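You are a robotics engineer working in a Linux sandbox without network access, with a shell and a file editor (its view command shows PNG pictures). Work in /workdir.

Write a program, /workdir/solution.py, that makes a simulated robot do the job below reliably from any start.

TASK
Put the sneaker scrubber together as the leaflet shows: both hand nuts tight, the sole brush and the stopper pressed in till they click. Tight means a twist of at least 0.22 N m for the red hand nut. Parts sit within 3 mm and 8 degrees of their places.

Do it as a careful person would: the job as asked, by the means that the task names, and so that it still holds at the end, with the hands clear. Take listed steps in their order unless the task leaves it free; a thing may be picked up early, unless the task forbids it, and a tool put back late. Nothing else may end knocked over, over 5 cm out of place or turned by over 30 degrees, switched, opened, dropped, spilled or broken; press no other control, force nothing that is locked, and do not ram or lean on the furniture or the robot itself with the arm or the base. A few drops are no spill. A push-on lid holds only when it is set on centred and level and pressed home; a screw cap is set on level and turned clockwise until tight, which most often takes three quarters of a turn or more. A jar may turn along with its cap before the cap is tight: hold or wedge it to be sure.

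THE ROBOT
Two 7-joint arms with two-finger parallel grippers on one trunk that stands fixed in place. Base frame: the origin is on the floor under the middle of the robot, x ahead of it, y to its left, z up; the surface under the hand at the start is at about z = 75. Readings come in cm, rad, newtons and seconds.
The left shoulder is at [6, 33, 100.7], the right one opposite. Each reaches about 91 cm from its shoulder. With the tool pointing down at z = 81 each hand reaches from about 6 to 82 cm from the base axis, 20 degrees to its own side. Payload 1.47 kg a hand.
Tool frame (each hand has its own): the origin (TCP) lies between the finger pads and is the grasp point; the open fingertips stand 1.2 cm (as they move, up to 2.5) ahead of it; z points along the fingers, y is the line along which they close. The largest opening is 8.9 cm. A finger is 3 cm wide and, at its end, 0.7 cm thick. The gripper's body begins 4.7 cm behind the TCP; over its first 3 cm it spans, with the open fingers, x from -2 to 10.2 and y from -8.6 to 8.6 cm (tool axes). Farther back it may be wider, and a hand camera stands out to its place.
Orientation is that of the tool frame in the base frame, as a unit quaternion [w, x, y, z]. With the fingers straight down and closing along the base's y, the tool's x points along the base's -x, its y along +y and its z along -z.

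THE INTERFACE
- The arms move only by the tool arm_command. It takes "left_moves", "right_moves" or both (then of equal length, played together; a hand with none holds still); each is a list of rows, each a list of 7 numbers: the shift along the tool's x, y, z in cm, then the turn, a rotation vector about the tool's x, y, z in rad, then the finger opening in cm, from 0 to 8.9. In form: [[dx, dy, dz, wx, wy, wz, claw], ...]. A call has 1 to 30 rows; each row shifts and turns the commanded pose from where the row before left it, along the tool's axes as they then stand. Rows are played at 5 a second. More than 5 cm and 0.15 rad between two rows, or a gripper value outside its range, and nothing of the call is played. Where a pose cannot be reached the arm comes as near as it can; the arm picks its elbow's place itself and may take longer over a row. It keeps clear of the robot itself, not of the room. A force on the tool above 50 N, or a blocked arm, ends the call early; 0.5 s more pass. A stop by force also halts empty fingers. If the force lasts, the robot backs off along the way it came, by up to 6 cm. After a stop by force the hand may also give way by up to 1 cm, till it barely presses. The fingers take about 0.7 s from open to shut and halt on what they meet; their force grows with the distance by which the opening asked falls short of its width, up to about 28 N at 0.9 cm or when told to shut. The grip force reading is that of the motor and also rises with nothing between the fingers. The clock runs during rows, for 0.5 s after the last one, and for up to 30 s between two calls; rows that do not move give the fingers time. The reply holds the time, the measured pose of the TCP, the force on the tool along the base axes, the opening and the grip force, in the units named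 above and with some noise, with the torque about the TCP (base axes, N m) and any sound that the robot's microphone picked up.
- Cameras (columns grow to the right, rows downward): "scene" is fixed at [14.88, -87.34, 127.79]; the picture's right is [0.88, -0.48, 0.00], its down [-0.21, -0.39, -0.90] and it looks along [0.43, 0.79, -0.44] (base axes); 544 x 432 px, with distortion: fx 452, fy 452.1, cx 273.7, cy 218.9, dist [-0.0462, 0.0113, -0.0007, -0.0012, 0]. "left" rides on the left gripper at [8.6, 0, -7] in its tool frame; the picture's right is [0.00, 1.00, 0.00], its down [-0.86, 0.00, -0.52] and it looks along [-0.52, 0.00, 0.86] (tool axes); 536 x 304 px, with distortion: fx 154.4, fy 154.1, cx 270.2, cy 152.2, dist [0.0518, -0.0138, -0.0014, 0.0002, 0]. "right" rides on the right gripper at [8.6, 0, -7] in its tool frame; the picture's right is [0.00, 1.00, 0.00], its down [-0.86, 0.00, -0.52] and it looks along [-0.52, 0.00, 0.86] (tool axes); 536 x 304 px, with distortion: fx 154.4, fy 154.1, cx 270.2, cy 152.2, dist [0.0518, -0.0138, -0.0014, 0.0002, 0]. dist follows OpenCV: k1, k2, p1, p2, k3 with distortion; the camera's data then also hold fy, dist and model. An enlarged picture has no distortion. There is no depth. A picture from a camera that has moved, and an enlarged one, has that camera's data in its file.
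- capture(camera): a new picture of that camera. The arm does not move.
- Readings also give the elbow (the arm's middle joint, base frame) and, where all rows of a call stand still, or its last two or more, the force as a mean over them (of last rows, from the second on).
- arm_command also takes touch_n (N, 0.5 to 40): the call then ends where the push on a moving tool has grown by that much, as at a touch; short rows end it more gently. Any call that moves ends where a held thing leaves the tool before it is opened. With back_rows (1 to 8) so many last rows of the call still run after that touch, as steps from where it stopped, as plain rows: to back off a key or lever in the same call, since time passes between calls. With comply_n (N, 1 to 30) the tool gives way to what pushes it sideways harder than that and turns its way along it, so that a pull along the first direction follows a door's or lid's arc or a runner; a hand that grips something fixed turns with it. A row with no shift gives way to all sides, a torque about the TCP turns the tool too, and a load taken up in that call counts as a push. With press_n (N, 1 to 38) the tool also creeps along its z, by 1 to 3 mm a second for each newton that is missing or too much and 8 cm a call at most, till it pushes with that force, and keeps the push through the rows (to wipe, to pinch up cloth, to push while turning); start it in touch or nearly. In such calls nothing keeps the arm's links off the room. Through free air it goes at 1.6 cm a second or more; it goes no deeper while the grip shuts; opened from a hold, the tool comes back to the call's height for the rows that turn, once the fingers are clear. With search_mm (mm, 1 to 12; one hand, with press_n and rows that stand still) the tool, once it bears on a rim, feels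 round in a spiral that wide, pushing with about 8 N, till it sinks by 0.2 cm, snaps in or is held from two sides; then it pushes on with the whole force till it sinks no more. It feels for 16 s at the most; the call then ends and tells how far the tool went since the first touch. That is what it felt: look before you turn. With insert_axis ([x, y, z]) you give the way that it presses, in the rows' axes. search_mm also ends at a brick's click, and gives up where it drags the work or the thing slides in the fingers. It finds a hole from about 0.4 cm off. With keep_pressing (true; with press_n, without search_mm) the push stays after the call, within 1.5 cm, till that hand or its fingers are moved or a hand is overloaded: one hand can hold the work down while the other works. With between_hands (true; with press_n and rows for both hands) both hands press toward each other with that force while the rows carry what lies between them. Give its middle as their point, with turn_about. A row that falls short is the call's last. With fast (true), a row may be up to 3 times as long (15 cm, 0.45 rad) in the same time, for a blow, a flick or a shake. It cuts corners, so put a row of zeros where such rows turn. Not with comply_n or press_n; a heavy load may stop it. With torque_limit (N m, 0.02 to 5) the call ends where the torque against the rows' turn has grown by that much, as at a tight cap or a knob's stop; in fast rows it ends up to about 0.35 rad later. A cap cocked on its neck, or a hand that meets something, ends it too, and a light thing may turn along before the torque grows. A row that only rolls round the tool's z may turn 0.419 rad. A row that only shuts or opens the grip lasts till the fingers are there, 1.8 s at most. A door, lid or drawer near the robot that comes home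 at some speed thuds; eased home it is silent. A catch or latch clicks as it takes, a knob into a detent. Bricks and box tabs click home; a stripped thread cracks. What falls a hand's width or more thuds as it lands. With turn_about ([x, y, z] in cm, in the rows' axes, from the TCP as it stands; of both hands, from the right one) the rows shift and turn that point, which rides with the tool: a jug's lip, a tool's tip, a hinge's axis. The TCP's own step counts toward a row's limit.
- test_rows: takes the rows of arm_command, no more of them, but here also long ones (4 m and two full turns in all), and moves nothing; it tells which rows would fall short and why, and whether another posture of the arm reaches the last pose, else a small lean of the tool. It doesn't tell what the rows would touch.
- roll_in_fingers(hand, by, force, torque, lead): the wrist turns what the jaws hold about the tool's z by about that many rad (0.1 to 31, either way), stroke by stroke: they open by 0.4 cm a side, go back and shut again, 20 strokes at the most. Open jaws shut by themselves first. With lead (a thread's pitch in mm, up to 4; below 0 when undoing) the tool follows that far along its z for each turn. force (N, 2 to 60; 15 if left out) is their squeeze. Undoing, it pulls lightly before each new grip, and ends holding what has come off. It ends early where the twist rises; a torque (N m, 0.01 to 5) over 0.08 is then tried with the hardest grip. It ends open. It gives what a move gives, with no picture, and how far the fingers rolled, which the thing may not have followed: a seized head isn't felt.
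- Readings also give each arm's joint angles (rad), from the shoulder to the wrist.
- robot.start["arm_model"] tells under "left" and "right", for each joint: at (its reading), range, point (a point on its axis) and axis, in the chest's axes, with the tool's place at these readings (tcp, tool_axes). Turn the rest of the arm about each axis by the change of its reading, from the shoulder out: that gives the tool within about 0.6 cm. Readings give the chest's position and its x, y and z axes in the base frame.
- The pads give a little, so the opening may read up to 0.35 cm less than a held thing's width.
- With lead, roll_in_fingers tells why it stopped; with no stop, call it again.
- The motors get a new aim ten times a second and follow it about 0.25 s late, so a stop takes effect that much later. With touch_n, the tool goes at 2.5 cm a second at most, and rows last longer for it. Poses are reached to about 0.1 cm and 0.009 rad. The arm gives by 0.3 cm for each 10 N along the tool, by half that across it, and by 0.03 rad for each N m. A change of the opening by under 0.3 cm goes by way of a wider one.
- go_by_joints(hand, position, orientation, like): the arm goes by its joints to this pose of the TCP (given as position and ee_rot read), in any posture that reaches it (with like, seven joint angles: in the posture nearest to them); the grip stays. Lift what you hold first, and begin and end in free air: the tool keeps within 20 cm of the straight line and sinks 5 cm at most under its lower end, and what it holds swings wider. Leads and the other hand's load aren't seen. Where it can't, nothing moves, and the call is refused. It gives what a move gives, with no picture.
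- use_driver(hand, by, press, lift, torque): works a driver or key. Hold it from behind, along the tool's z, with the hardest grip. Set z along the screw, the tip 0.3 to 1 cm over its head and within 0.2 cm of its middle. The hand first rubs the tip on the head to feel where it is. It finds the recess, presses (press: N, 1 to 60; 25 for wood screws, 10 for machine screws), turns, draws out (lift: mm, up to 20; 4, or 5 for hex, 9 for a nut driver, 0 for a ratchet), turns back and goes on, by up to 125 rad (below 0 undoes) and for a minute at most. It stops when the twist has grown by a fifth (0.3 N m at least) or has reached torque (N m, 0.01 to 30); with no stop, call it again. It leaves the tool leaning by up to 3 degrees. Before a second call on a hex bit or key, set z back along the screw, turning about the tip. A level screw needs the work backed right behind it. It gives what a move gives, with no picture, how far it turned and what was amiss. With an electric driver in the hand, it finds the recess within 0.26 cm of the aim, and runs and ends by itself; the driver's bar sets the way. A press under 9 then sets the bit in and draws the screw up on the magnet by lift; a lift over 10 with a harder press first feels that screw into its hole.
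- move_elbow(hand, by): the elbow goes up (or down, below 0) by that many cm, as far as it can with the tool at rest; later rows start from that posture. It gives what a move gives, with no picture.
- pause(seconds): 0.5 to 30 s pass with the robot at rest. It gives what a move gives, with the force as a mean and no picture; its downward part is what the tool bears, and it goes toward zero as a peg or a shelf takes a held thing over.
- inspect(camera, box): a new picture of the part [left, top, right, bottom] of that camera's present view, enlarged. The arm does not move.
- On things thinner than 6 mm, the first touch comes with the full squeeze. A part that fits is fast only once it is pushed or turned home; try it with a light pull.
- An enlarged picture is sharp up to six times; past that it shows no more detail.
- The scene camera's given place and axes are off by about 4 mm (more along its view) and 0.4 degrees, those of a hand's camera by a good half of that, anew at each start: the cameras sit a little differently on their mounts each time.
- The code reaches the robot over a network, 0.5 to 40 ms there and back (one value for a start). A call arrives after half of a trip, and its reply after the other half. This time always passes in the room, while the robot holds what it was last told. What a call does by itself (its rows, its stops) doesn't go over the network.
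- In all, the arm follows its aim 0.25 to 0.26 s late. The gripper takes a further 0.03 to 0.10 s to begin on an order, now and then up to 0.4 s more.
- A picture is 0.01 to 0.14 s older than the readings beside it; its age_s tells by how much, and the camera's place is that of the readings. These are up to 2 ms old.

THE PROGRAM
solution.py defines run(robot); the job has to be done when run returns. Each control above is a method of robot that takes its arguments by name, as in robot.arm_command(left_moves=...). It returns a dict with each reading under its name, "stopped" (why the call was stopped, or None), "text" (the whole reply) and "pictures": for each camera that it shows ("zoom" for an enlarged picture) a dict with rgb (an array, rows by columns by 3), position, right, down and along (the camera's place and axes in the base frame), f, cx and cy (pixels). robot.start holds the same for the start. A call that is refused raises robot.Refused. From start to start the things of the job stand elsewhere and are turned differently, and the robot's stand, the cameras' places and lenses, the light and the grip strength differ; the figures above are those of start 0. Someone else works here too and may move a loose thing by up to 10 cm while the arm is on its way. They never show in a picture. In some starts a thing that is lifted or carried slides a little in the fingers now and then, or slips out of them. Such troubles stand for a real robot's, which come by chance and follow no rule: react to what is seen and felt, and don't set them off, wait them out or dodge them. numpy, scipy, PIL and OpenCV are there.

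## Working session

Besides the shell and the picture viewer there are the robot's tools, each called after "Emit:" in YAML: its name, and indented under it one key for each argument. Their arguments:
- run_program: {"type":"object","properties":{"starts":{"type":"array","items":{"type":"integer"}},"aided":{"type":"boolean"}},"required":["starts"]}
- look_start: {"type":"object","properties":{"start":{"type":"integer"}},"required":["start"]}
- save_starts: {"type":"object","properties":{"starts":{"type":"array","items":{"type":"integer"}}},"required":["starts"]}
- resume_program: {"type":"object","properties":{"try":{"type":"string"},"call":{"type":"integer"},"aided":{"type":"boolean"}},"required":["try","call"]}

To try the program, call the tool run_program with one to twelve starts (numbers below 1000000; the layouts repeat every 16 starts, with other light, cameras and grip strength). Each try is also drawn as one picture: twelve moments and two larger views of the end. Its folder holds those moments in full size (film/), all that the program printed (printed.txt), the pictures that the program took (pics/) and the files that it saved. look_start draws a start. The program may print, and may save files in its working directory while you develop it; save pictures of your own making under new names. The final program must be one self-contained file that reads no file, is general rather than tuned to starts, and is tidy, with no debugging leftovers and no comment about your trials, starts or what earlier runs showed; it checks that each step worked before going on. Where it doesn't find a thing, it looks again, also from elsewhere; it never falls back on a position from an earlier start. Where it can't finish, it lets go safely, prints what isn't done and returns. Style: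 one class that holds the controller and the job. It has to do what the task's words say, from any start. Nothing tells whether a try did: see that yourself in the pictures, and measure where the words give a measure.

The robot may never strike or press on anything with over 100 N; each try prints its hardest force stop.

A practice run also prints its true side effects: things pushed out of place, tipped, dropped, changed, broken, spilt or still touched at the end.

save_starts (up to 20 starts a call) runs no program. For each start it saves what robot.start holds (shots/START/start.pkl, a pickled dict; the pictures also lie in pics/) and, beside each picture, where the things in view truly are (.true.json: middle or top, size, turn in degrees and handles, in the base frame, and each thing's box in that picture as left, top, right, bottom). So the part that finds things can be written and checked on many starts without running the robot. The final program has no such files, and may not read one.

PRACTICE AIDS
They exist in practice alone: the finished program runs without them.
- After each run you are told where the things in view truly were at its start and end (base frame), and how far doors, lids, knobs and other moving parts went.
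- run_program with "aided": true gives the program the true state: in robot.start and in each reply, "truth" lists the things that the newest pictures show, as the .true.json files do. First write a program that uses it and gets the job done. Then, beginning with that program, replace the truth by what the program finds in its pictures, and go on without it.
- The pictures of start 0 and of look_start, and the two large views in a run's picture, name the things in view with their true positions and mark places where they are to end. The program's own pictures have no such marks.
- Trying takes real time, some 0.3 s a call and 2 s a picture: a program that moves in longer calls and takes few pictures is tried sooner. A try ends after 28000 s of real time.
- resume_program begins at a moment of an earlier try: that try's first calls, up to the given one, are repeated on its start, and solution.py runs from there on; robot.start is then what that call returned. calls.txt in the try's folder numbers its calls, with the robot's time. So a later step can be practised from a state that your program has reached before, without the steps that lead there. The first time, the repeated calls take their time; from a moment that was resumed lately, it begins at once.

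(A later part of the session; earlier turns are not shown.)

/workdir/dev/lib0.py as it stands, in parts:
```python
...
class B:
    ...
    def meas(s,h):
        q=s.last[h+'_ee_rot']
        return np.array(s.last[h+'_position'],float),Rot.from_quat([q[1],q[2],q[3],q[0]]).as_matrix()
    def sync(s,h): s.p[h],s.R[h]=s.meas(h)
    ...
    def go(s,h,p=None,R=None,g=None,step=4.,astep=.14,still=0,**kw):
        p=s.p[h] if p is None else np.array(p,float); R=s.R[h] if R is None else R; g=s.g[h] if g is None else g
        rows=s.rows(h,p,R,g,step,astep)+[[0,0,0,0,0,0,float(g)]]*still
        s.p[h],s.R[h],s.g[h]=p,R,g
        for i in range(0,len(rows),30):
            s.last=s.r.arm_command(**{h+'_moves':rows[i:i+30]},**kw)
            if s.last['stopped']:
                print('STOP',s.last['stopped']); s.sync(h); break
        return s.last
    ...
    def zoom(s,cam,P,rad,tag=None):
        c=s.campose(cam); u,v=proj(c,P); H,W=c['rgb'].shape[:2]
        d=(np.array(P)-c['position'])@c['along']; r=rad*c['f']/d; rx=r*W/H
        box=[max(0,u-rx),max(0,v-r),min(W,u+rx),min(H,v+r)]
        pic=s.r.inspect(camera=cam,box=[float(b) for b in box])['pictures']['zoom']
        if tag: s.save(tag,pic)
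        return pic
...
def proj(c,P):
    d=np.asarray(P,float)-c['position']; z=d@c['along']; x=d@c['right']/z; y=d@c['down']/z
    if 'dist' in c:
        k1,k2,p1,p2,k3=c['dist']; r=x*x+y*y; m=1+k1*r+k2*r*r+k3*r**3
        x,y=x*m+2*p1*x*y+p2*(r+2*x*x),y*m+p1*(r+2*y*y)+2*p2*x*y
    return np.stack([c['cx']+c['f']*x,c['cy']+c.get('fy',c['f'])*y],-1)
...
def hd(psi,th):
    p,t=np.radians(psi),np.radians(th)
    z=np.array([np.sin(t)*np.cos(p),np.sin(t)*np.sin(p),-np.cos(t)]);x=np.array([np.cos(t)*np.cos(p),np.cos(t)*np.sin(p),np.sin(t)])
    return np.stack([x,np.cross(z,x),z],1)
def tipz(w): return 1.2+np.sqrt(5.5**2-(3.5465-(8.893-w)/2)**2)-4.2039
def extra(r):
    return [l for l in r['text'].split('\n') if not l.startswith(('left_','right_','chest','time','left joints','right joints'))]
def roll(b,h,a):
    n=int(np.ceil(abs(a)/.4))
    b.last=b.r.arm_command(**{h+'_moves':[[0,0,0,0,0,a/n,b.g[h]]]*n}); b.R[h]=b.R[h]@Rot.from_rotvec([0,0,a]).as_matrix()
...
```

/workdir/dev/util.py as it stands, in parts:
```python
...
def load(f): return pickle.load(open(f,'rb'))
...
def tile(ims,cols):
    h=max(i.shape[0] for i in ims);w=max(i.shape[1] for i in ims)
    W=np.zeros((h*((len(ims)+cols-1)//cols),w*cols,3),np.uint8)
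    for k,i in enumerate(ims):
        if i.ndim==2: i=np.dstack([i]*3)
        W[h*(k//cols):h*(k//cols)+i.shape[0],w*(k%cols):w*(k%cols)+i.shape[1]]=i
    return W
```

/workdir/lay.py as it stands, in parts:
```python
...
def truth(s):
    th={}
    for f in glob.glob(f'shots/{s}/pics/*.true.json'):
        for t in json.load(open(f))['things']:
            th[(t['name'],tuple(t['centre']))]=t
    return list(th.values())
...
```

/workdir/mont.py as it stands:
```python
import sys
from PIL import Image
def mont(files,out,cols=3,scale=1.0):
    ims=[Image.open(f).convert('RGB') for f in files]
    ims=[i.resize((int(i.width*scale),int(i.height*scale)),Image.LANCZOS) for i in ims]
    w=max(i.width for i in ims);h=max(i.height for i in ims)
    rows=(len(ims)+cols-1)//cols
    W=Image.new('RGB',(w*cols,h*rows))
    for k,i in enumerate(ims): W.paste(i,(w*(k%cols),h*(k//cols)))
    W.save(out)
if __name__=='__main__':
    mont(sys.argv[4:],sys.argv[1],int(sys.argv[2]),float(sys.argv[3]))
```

View /workdir/m1.png

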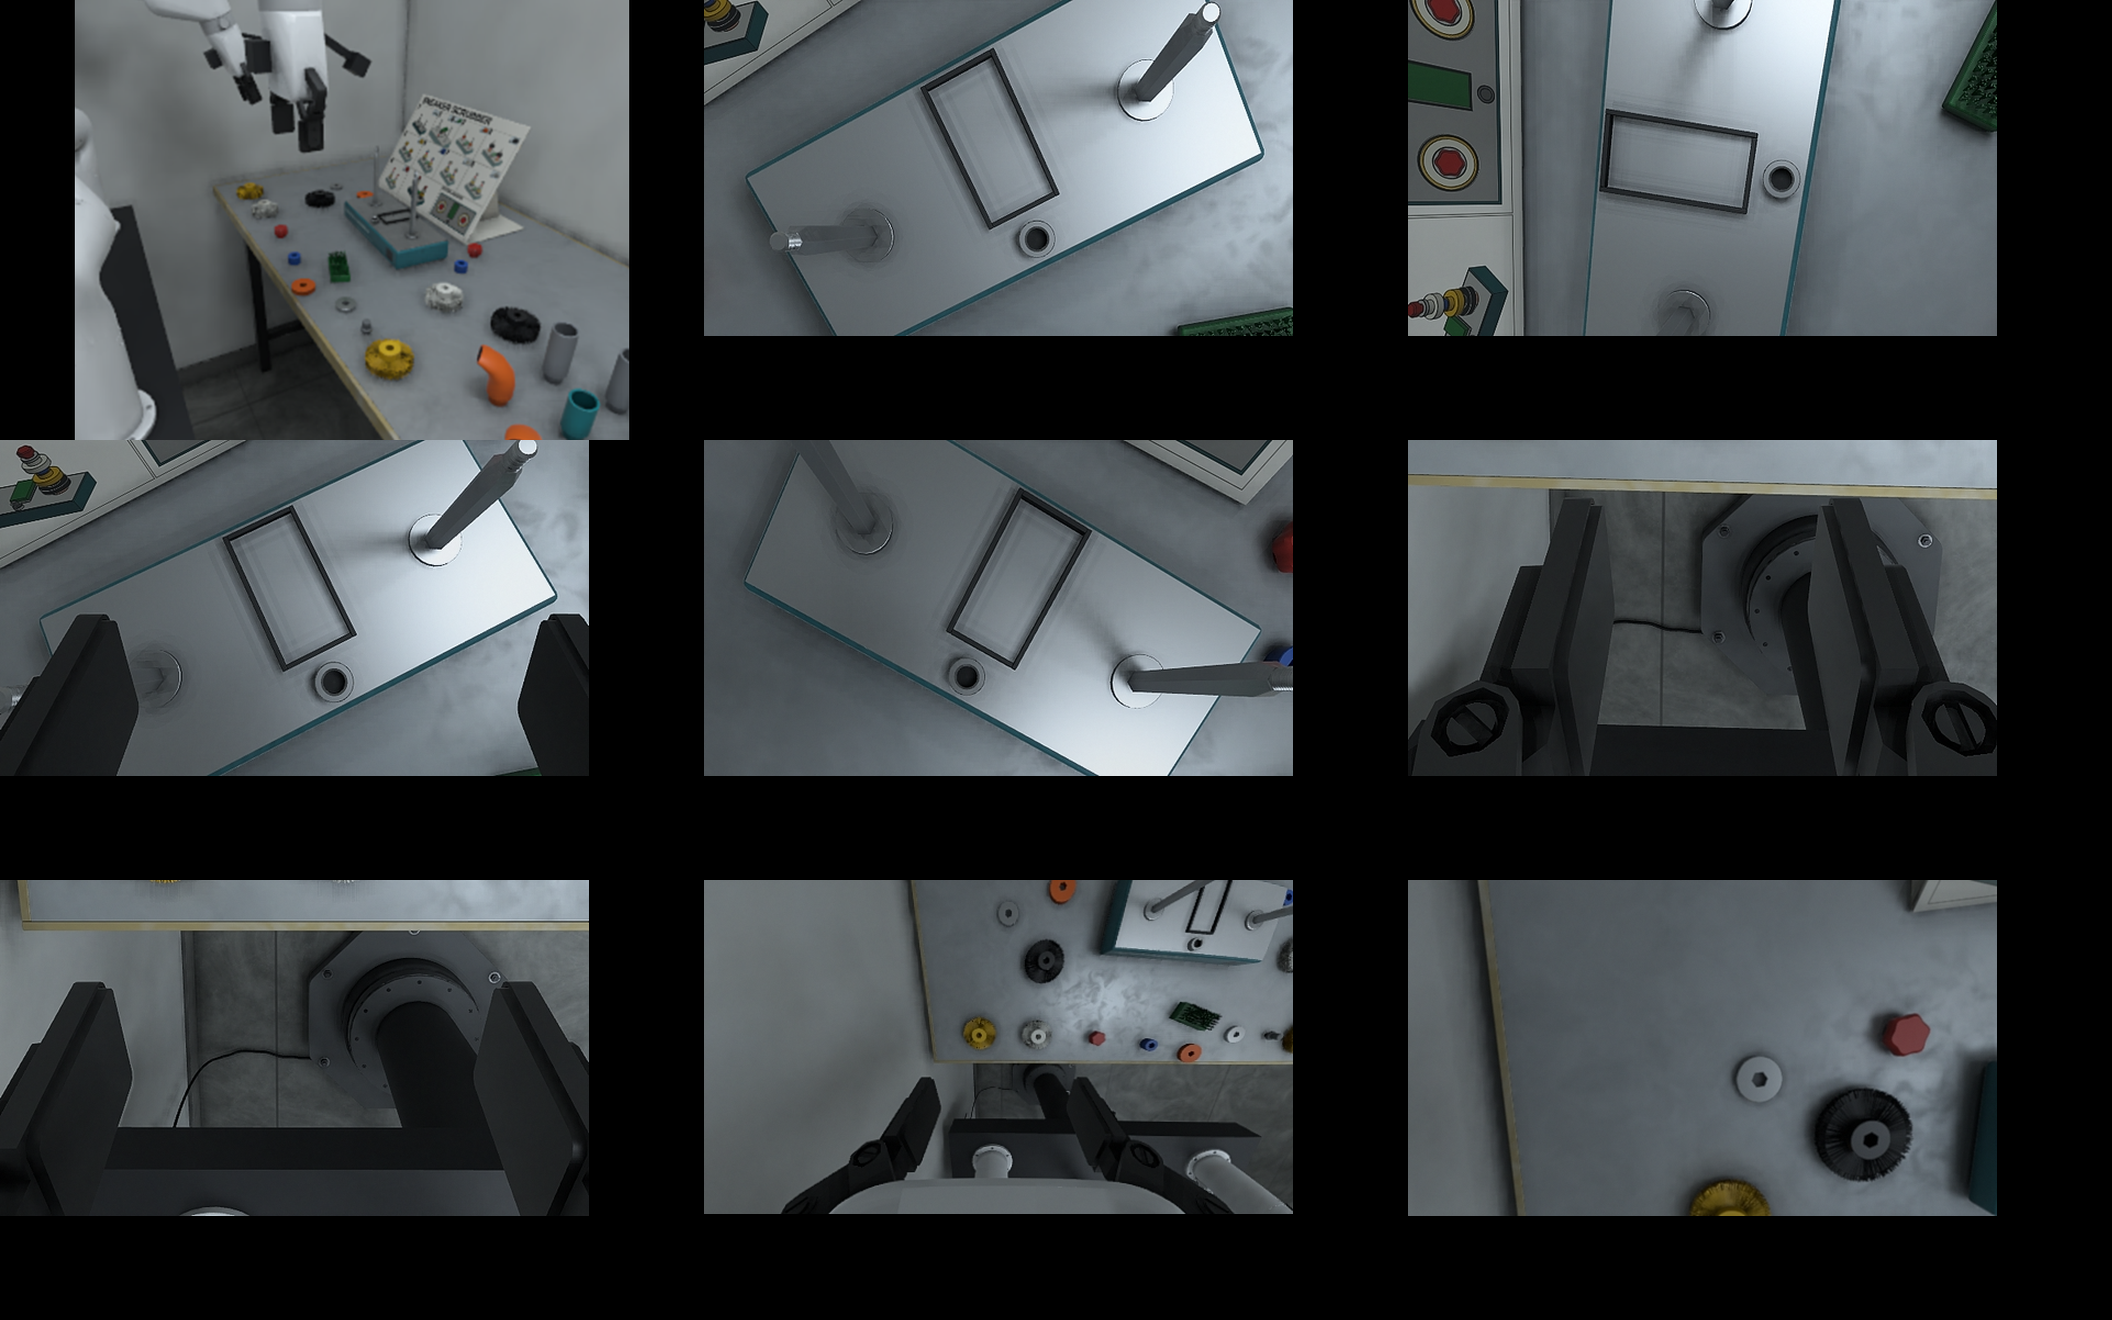

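```bash
cd /workdir && cat > dev/cal.py <<'E'
from dev.util import *
from scipy.optimize import least_squares
from scipy.ndimage import gaussian_filter1d
M0=np.array([[0,1,0],[-.8562,0,-.5166],[-.5166,0,.8562]]).T; T0=np.array([8.55,0,-7.0])
def cam(c,h,m,mode):
    if mode=='tcp': p,R=c['pose'][h]
    else:
        Rc=np.stack([c['right'],c['down'],c['along']],1); R=Rc@M0.T; p=c['position']-R@T0
    Rc=R@Rot.from_rotvec(m[3:]).as_matrix()@M0
    return dict(c,position=p+R@(T0+m[:3]),right=Rc[:,0],down=Rc[:,1],along=Rc[:,2])
def rectpts(cx,cy,a,b,n,sides=(0,1,2,3)):
    P=[];N=[]
    for k in sides:
        nx,ny=[(1,0),(-1,0),(0,-1),(0,1)][k]
        for t in np.linspace(-.85,.85,n): P.append([cx+(nx or t)*a,cy+(ny or t)*b,0]);N.append([nx,ny,0])
    return np.array(P,float),np.array(N,float)
def model(d,eye):
    pa,pb,fy,fa,fb,ft,sy,sr=d
    P1,N1=rectpts(0,0,pa,pb,16);P1[:,2]=80
    P2,N2=rectpts(0,fy,fa+ft,fb+ft,10,(0,1,2));P3,N3=rectpts(0,fy,fa,fb,10);N3=-N3
    Pf=np.vstack([P2,P3]);Nf=np.vstack([N2,N3]);Pf[:,2]=np.where(((eye-Pf)*Nf).sum(1)>0,80,80.6)
    a=np.linspace(0,2*np.pi,16,endpoint=False);N4=np.stack([np.cos(a),np.sin(a),0*a],1);P4=N4*sr+[0,sy,80.65]
    return np.vstack([P1,Pf,P4]),np.vstack([-N1,Nf,N4])
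def world(b,P,vec=False): return P@Rot.from_euler('z',b[2]).as_matrix().T+(0 if vec else np.array([b[0],b[1],0]))
def pts(c,b,d):
    eye=(c['position']-[b[0],b[1],0])@Rot.from_euler('z',b[2]).as_matrix()
    P,N=model(d,eye);return world(b,P),world(b,N,True)
def search(c,P,N,rng):
    uv=proj(c,P);t=proj(c,P+.01*np.cross(N,[0,0,1]))-uv;n=np.stack([-t[:,1],t[:,0]],1);n/=np.linalg.norm(n,axis=1)[:,None]
    n*=np.sign(((proj(c,P+.01*N)-uv)*n).sum(1))[:,None]
    s=np.arange(-rng-2,rng+2.01,.25);Q=(uv[:,None]+s[None,:,None]*n[:,None]).astype(np.float32)
    im=cv2.GaussianBlur(c['rgb'][...,0].astype(np.float32),(0,0),.7)
    v=cv2.remap(im,Q[...,0]+OFF,Q[...,1]+OFF,cv2.INTER_LINEAR,borderValue=float('nan'))
    g=gaussian_filter1d(v,2,axis=1,order=1)[:,7:-7]*4;s=s[7:-7];ok=np.isfinite(g).all(1);g=np.nan_to_num(g)
    k=g[:,1:-1].argmax(1)+1;i=np.arange(len(k));a,b,cc=g[i,k-1],g[i,k],g[i,k+1]
    o=s[k]+.25*np.clip((a-cc)/(2*(a-2*b+cc)-1e-9),-1,1)
    return uv+o[:,None]*n,n,ok&(b>4)
OFF=0
def bundle(views,b0,d0,mode,freed=False,freez=False):
    x=np.r_[b0,np.zeros(12),d0]
    H={'left':slice(3,9),'right':slice(9,15)}
    for rng in (12,6,2.5,2):
        obs=[]
        for h,c in views:
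            cc=cam(c,h,x[H[h]],mode);obs.append(search(cc,*pts(cc,x[:3],x[15:]),rng))
        def res(x,split=False):
            r=[]
            for (h,c),(q,n,ok) in zip(views,obs):
                cc=cam(c,h,x[H[h]],mode);r.append(((proj(cc,pts(cc,x[:3],x[15:])[0])-q)*n).sum(1)[ok])
            if split: return r
            return np.concatenate(r+[x[3:15]*np.tile([1,1,1,30,30,30],2)*.3,(x[15:]-d0)*(.1 if freed else 1e3)])
        x=least_squares(res,x,loss='soft_l1',f_scale=.4).x
    return x,[round(float(np.median(abs(r))),2) for r in res(x,True)]
if __name__=='__main__':
  for r,s in (('007',0),('007',7),('006',4),('006',11),('006',12)):
    T=load(f'runs/{r}_start{s}/truth.pkl')[0];b0=[*T['centre'][:2],np.radians(T['yaw'])]
    for h in (('left','right') if r=='007' else ('right',)):
      views=[(h,load(f'runs/{r}_start{s}/cal_{h}{i}.pkl')) for i in range(4)]
      for mode in ('tcp','cam'):
        x,e=bundle(views,b0,np.array([14.2,6.1,1.6,2.05,4.05,.3,-4.6,.62]),mode,True)
        m=x[3:9] if h=='left' else x[9:15]
        print(s,h[0],mode,(x[:3]-b0)*[1,1,57.3],m*[1,1,1,57.3,57.3,57.3],np.round(x[15:],2),e)
E
time python3 -m dev.cal
```

```text
0 l tcp [ 0.057 -0.045 -0.224] [ 0.133 -0.142 -0.209  0.086 -0.018  0.261] [14.08  6.08  1.41  2.06  4.07  0.3  -4.7   0.73] [0.08, 0.07, 0.11, 0.11]
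0 l cam [ 0.06   0.019 -0.216] [ 0.081 -0.122 -0.152  0.129  0.022  0.227] [14.05  6.07  1.41  2.05  4.06  0.3  -4.7   0.73] [0.08, 0.08, 0.08, 0.1]
0 r tcp [ 0.063 -0.032 -0.166] [-0.018  0.201  0.197  0.275  0.113  0.186] [14.09  6.09  1.42  2.07  4.08  0.28 -4.7   0.7 ] [0.12, 0.1, 0.07, 0.1]
0 r cam [ 0.004  0.064 -0.181] [-0.094  0.076  0.222  0.121  0.202  0.067] [14.07  6.08  1.42  2.07  4.08  0.28 -4.69  0.7 ] [0.1, 0.1, 0.07, 0.09]
7 l tcp [ 0.016  0.009 -0.502] [ 0.149  0.209 -0.127  0.208  0.159  0.163] [14.05  6.08  1.42  2.07  4.07  0.27 -4.66  0.64] [0.11, 0.11, 0.07, 0.12]
7 l cam [ 0.029 -0.046 -0.485] [ 0.103  0.239 -0.111  0.33   0.261  0.1  ] [14.03  6.07  1.41  2.07  4.07  0.27 -4.66  0.64] [0.1, 0.11, 0.07, 0.08]
7 r tcp [-0.002  0.006 -0.537] [ 0.148  0.176 -0.277  0.052 -0.249  0.094] [14.07  6.08  1.42  2.07  4.08  0.28 -4.69  0.7 ] [0.1, 0.1, 0.11, 0.11]
7 r cam [ 0.093  0.013 -0.526] [ 0.209  0.1   -0.224 -0.103 -0.278 -0.012] [14.06  6.08  1.42  2.07  4.07  0.28 -4.69  0.7 ] [0.09, 0.09, 0.1, 0.09]
4 r tcp [-0.018  0.075 -0.291] [-0.206  0.116 -0.057  0.169  0.113  0.031] [14.12  6.11  1.42  2.08  4.1   0.27 -4.71  0.66] [0.12, 0.1, 0.12, 0.12]
4 r cam [-0.016 -0.007 -0.434] [-0.175  0.031  0.162 -0.018 -0.126  0.003] [14.04  6.07  1.41  2.07  4.07  0.27 -4.69  0.66] [0.18, 0.2, 0.1, 0.1]
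11 r tcp [-0.032 -0.002 -0.069] [-0.097 -0.24   0.174 -0.036 -0.008  0.128] [14.06  6.08  1.42  2.07  4.07  0.29 -4.67  0.69] [0.13, 0.17, 0.12, 0.17]
11 r cam [-0.051 -0.061 -0.094] [-0.196 -0.108  0.201  0.213  0.165  0.087] [14.05  6.07  1.41  2.06  4.07  0.28 -4.67  0.69] [0.1, 0.09, 0.08, 0.1]
12 r tcp [-0.026  0.052 -0.056] [-0.006 -0.072  0.103 -0.211 -0.014  0.099] [14.09  6.09  1.7   2.07  4.39  0.27 -4.67  0.66] [0.11, 0.19, 0.1, 0.13]
12 r cam [-0.123  0.075 -0.098] [-0.001  0.035  0.171 -0.006 -0.117  0.16 ] [14.07  6.08  1.7   2.07  4.38  0.28 -4.67  0.65] [0.09, 0.1, 0.13, 0.1]
real	0m8.337s
user	0m16.351s
sys	0m0.092s
```

```bash
cd /workdir && cat > dev/e5.py <<'E'
np.set_printoptions(precision=2,suppress=True)
def run(robot):
    b=B(robot); h='right'; log=open('log.txt','w')
    b.last=robot.go_by_joints(hand=h,position=[37,-31,111],orientation=[0,1,0,0],like=[-.3,-.6,.3,2.1,.15,1.55,0]); b.p[h]=np.array([37,-31,111.]); b.R[h]=hd(0,0)
    t=b.T('scrubber')[0]; C=np.array([*t['centre'][:2],0]); BY=t['yaw']; y=np.radians(t['yaw']); ex=np.array([np.cos(y),np.sin(y),0]); ey=np.array([-np.sin(y),np.cos(y),0]); Z=np.array([0,0,1.])
    def st(tag,loc):
        p,R=b.meas(h); L=b.last; print(tag,L['time'],p+R@loc,'F',L.get(h+'_mean force',L[h+'_force']),L[h+'_ft_torque'],'w',L[h+'_gripper_width'],[e[:250] for e in extra(L)],file=log,flush=True)
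    def at(P,R,loc,g=None,**k): return b.go(h,np.array(P,float)-R@loc,R,g,**k)
    t=min(b.T('red'),key=lambda t:t['centre'][1]); P=np.array([*t['centre'][:2],75])
    # lobes are at 15+60k deg
    ps=-15+60; R=hd(ps,0); loc=np.array([0,0,tipz(3)+.9])
    at(P+24*Z,R,loc,5.5); at(P+4*Z,R,loc,still=2); b.zoom('scene',P+Z,2.5,'n0'); at(P,R,loc,step=.5,still=2); b.go(h,g=0,still=1); st('grip',loc)
    at(P+23*Z,R,loc,still=2); b.zoom('scene',P+24*Z,2.5,'n1'); b.zoom(h,P+24*Z,2.5,'n2'); S=C+9.3*ex
    at(S+97*Z,R,loc,step=2,still=3); st('over',loc)
    at(S+93*Z,R,loc,step=.15,touch_n=3); st('touch',loc); b.zoom('scene',S+95*Z,3,'n3')
    b.last=robot.arm_command(right_moves=[[0]*7]*3,press_n=8,search_mm=4); b.sync(h); st('search',loc); b.zoom('scene',S+95*Z,3,'n4')
    for i in range(4):
        b.last=robot.arm_command(right_moves=[[0,0,0,0,0,.26,0]]*3,press_n=5); b.sync(h); st('turn',loc)
    b.go(h,g=5);roll(b,h,-np.pi);b.go(h,g=0);st('regrip',loc)
    for i in range(4):
        b.last=robot.roll_in_fingers(hand=h,by=6.28,lead=1.25,torque=.35); b.sync(h); st('roll',loc); b.zoom('scene',S+95*Z,3,f'n5{i}')
E
cat dev/lib0.py dev/e5.py | sed "s/print('STOP',s.last\['stopped'\]); //" > solution.py
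```

```text
(no output)
```

Emit:
run_program:
  starts: [2]
  aided: true

```text
start 2: the program ran to its end; ended at 136 s after 29 calls; force stops 0; side effects: none; picture: runs/008_start2/film.png
truly, at the start (base frame, cm): scrubber base middle [66.3, -7.2, 85.0], turned -93.0 degrees; orange splash ring middle [54.7, 7.6, 75.5], turned -103.0 degrees; orange splash ring middle [59.3, 38.8, 75.5], turned -178.0 degrees; black brush middle [59.4, 22.5, 76.6], turned -111.0 degrees; black brush middle [55.0, -29.3, 76.6], turned 11.0 degrees; yellow brush middle [39.0, -16.1, 76.6], turned 95.0 degrees; yellow brush middle [45.7, 41.1, 76.6], turned 79.0 degrees; blue spacer middle [37.2, 19.6, 75.9], turned -134.0 degrees; blue spacer middle [73.1, -29.1, 75.9], turned -45.0 degrees; white brush middle [45.9, 22.3, 76.6], turned -80.0 degrees; white brush middle [42.5, -38.0, 76.6], turned -11.0 degrees; steel clamp ring middle [50.1, -5.9, 75.4], turned -24.0 degrees; steel clamp ring middle [72.0, 32.5, 75.4], turned 120.0 degrees; red hand nut middle [41.5, 30.7, 76.2], turned -6.0 degrees; red hand nut middle [55.0, -19.3, 76.2], turned -105.0 degrees; green sole brush middle [42.4, 5.8, 76.5], turned 68.0 degrees
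truly, at the end (base frame, cm): scrubber base middle [66.3, -7.2, 85.0], turned -93.0 degrees; orange splash ring middle [54.7, 7.6, 75.5], turned -103.0 degrees; orange splash ring middle [59.3, 38.8, 75.5], turned -178.0 degrees; black brush middle [59.4, 22.5, 76.6], turned -111.0 degrees; black brush middle [55.0, -29.3, 76.6], turned 11.0 degrees; yellow brush middle [39.0, -16.1, 76.6], turned 95.0 degrees; yellow brush middle [45.7, 41.1, 76.6], turned 79.0 degrees; blue spacer middle [37.2, 19.6, 75.9], turned -134.0 degrees; blue spacer middle [73.1, -29.1, 75.9], turned -45.0 degrees; white brush middle [45.9, 22.3, 76.6], turned -80.0 degrees; white brush middle [42.5, -38.0, 76.6], turned -11.0 degrees; steel clamp ring middle [50.1, -5.9, 75.4], turned -24.0 degrees; steel clamp ring middle [72.0, 32.5, 75.4], turned 120.0 degrees; red hand nut middle [41.5, 30.7, 76.2], turned -6.0 degrees; red hand nut middle [65.8, -16.4, 95.0], turned 74.0 degrees; green sole brush middle [42.4, 5.8, 76.5], turned 68.0 degrees
```

```bash
cd /workdir; cd runs/008_start2; cat log.txt; python3 ../../mont.py ../../m1.png 5 0.65 n*.png
```

```text
grip 10.9 [ 54.99 -19.35  75.01] F [0.09, 0.12, -0.16] [0.02, 0.02, -0.01] w 3.43 []
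over 15.4 [ 65.75 -16.42  96.82] F [0.05, 0.27, 0.19] [-0.01, 0.01, 0.0] w 3.43 []
touch 19.5 [ 65.84 -16.44  94.41] F [-1.4, -0.8, -0.7] [0.01, 0.09, 0.01] w 3.43 ["stopped in row 18 (right hand): the force on the tool changed by as much as was asked; the commanded pose now lies on the row's line, as far along as the tool got"]
search 25.2 [ 65.79 -16.46  94.37] F [-1.12, -0.94, 6.97] [0.01, -0.03, 0.0] w 3.43 ['the right tool went since the first touch: [-0.13, -0.06, 0.05]', 'stopped in row 3 (right hand): it sank and bears again, or is held from two sides; the commanded pose is now the measured one']
turn 26.4 [ 65.83 -16.41  94.29] F [0.5, 1.7, 4.8] [-0.2, -0.07, 0.04] w 3.43 []
turn 27.5 [ 65.84 -16.36  94.26] F [3.3, 1.5, 3.9] [-0.34, 0.13, 0.06] w 3.43 []
turn 28.6 [ 65.89 -16.37  94.24] F [5.1, 2.3, 5.0] [-0.01, 0.16, 0.04] w 3.43 []
turn 29.7 [ 65.94 -16.39  94.22] F [3.8, 1.7, 3.0] [-0.13, -0.1, 0.03] w 3.43 []
regrip 34.6 [ 65.85 -16.42  93.83] F [-0.01, -0.02, 0.04] [0.02, -0.01, -0.01] w 3.41 []
roll 53.3 [ 65.94 -16.4   93.71] F [-0.06, -0.12, -0.43] [-0.01, 0.01, 0.02] w 5.06 ['fingers rolled: 6.283', 'strokes: 3']
roll 80.4 [ 65.92 -16.44  93.56] F [-0.33, 0.09, -0.15] [0.01, -0.01, -0.01] w 5.06 ['fingers rolled: 6.283', 'strokes: 3']
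roll 108.5 [ 65.95 -16.32  93.41] F [-0.32, -0.28, 0.21] [-0.01, 0.03, -0.02] w 5.06 ['fingers rolled: 6.283', 'strokes: 3']
roll 136.4 [ 65.87 -16.43  93.23] F [0.13, -0.25, 0.13] [0.0, 0.0, -0.02] w 5.06 ['fingers rolled: 6.283', 'strokes: 3']
```

View /workdir/m1.png

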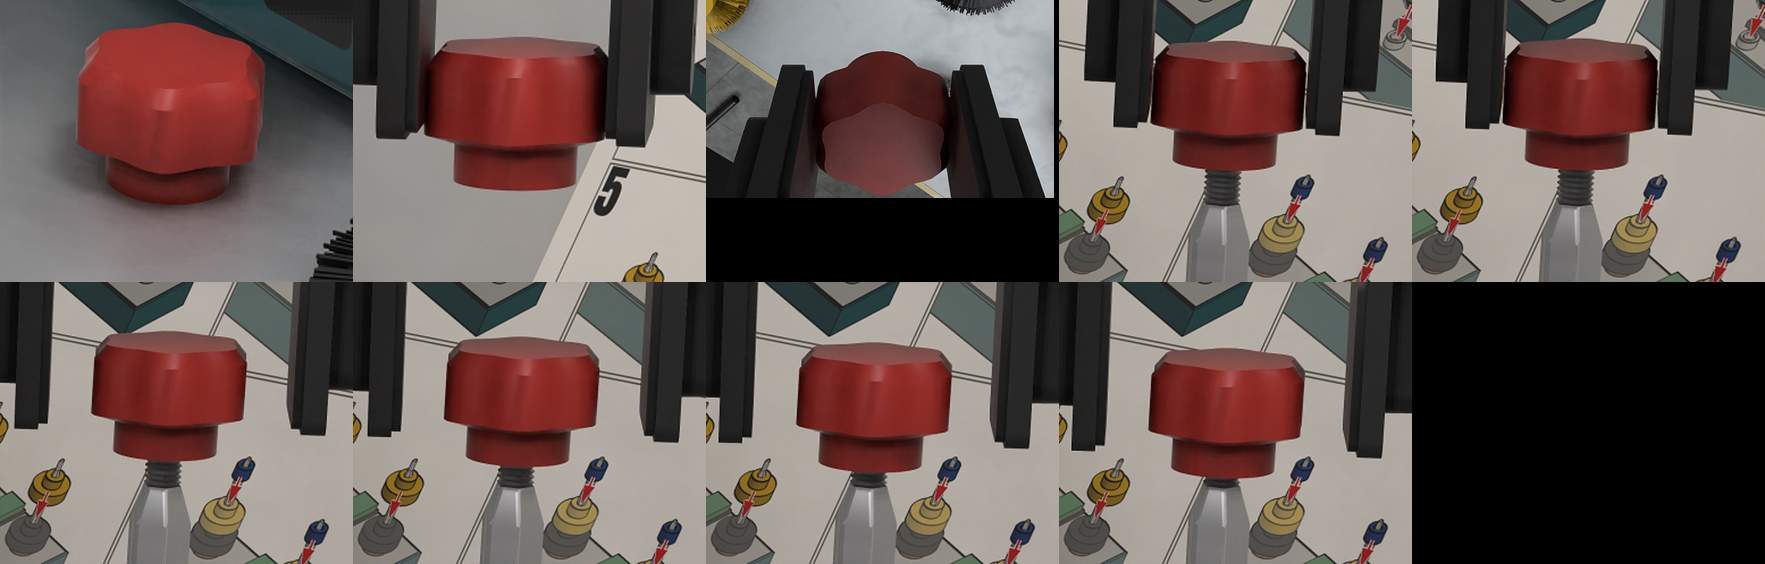

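```bash
cd /workdir && cat > t.py <<'E'
from dev.util import *
import glob,collections
S=collections.defaultdict(list); ims=[]
for d in ['007_start0','007_start7','006_start4','006_start11','006_start12','006_start14']:
    T=load(f'runs/{d}/truth.pkl')
    for f in sorted(glob.glob(f'runs/{d}/sv_*.pkl')):
        if d<'007' and '_26' in f: continue
        c=load(f); im=cv2.GaussianBlur(c['rgb'].astype(np.float32),(0,0),1)
        g=np.median(im.reshape(-1,3),0); wb=im/g; hsv=cv2.cvtColor(wb,cv2.COLOR_RGB2HSV)
        for t in T[1:]:
            a=np.linspace(0,6.28,40);r=t['size'][0]*.36
            uv=proj(c,np.array(t['centre'])+np.stack([r*np.cos(a),r*np.sin(a),0*a+.4],1)).round().astype(int)
            if (uv.min()>=0) and (uv<[536,306]).all(): 
                v=hsv[uv[:,1],uv[:,0]].copy(); v[:,0]=(v[:,0]+60)%360-60
                S[t['name']].append(np.median(v,0))
        if ('38_-3' in f and '-32' not in f or '56_30' in f or '57_-32' in f) and len(ims)<12:
            L=np.log(cv2.GaussianBlur(c['rgb'].astype(np.float32).mean(2),(0,0),1)+8)
            e=np.hypot(cv2.Sobel(L,5,1,0),cv2.Sobel(L,5,0,1))/8
            ims.append(np.clip(e*3000,0,255).astype(np.uint8))
for k,v in S.items(): v=np.array(v); print(k,len(v),np.percentile(v,[0,10,90,100],axis=0).T.round(2).tolist())
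cv2.imwrite('m1.png',tile(ims[:9],3))
E
python3 t.py
```

```text
orange splash ring 22 [[14.99, 15.58, 19.56, 19.76], [0.6, 0.63, 0.82, 0.83], [0.92, 1.05, 1.89, 1.97]]
blue spacer 22 [[220.71, 221.07, 224.08, 224.67], [0.46, 0.51, 0.68, 0.69], [0.69, 0.88, 1.23, 1.71]]
red hand nut 23 [[-1.85, 0.88, 2.67, 2.76], [0.45, 0.5, 0.73, 0.74], [0.78, 0.93, 1.31, 1.45]]
yellow brush 10 [[41.89, 41.99, 43.83, 43.94], [0.7, 0.7, 0.79, 0.8], [0.84, 0.94, 1.2, 1.48]]
steel clamp ring 15 [[8.71, 26.75, 230.58, 260.48], [0.0, 0.01, 0.08, 0.09], [0.8, 0.88, 2.16, 2.53]]
white brush 14 [[39.78, 40.87, 70.63, 82.23], [0.04, 0.04, 0.07, 0.08], [0.79, 0.85, 1.06, 1.13]]
green sole brush 9 [[131.78, 132.47, 135.89, 136.1], [0.24, 0.32, 0.68, 0.69], [0.22, 0.26, 0.47, 0.48]]
black brush 14 [[197.18, 204.02, 246.19, 254.25], [0.01, 0.02, 0.06, 0.07], [0.15, 0.16, 0.35, 0.37]]
```

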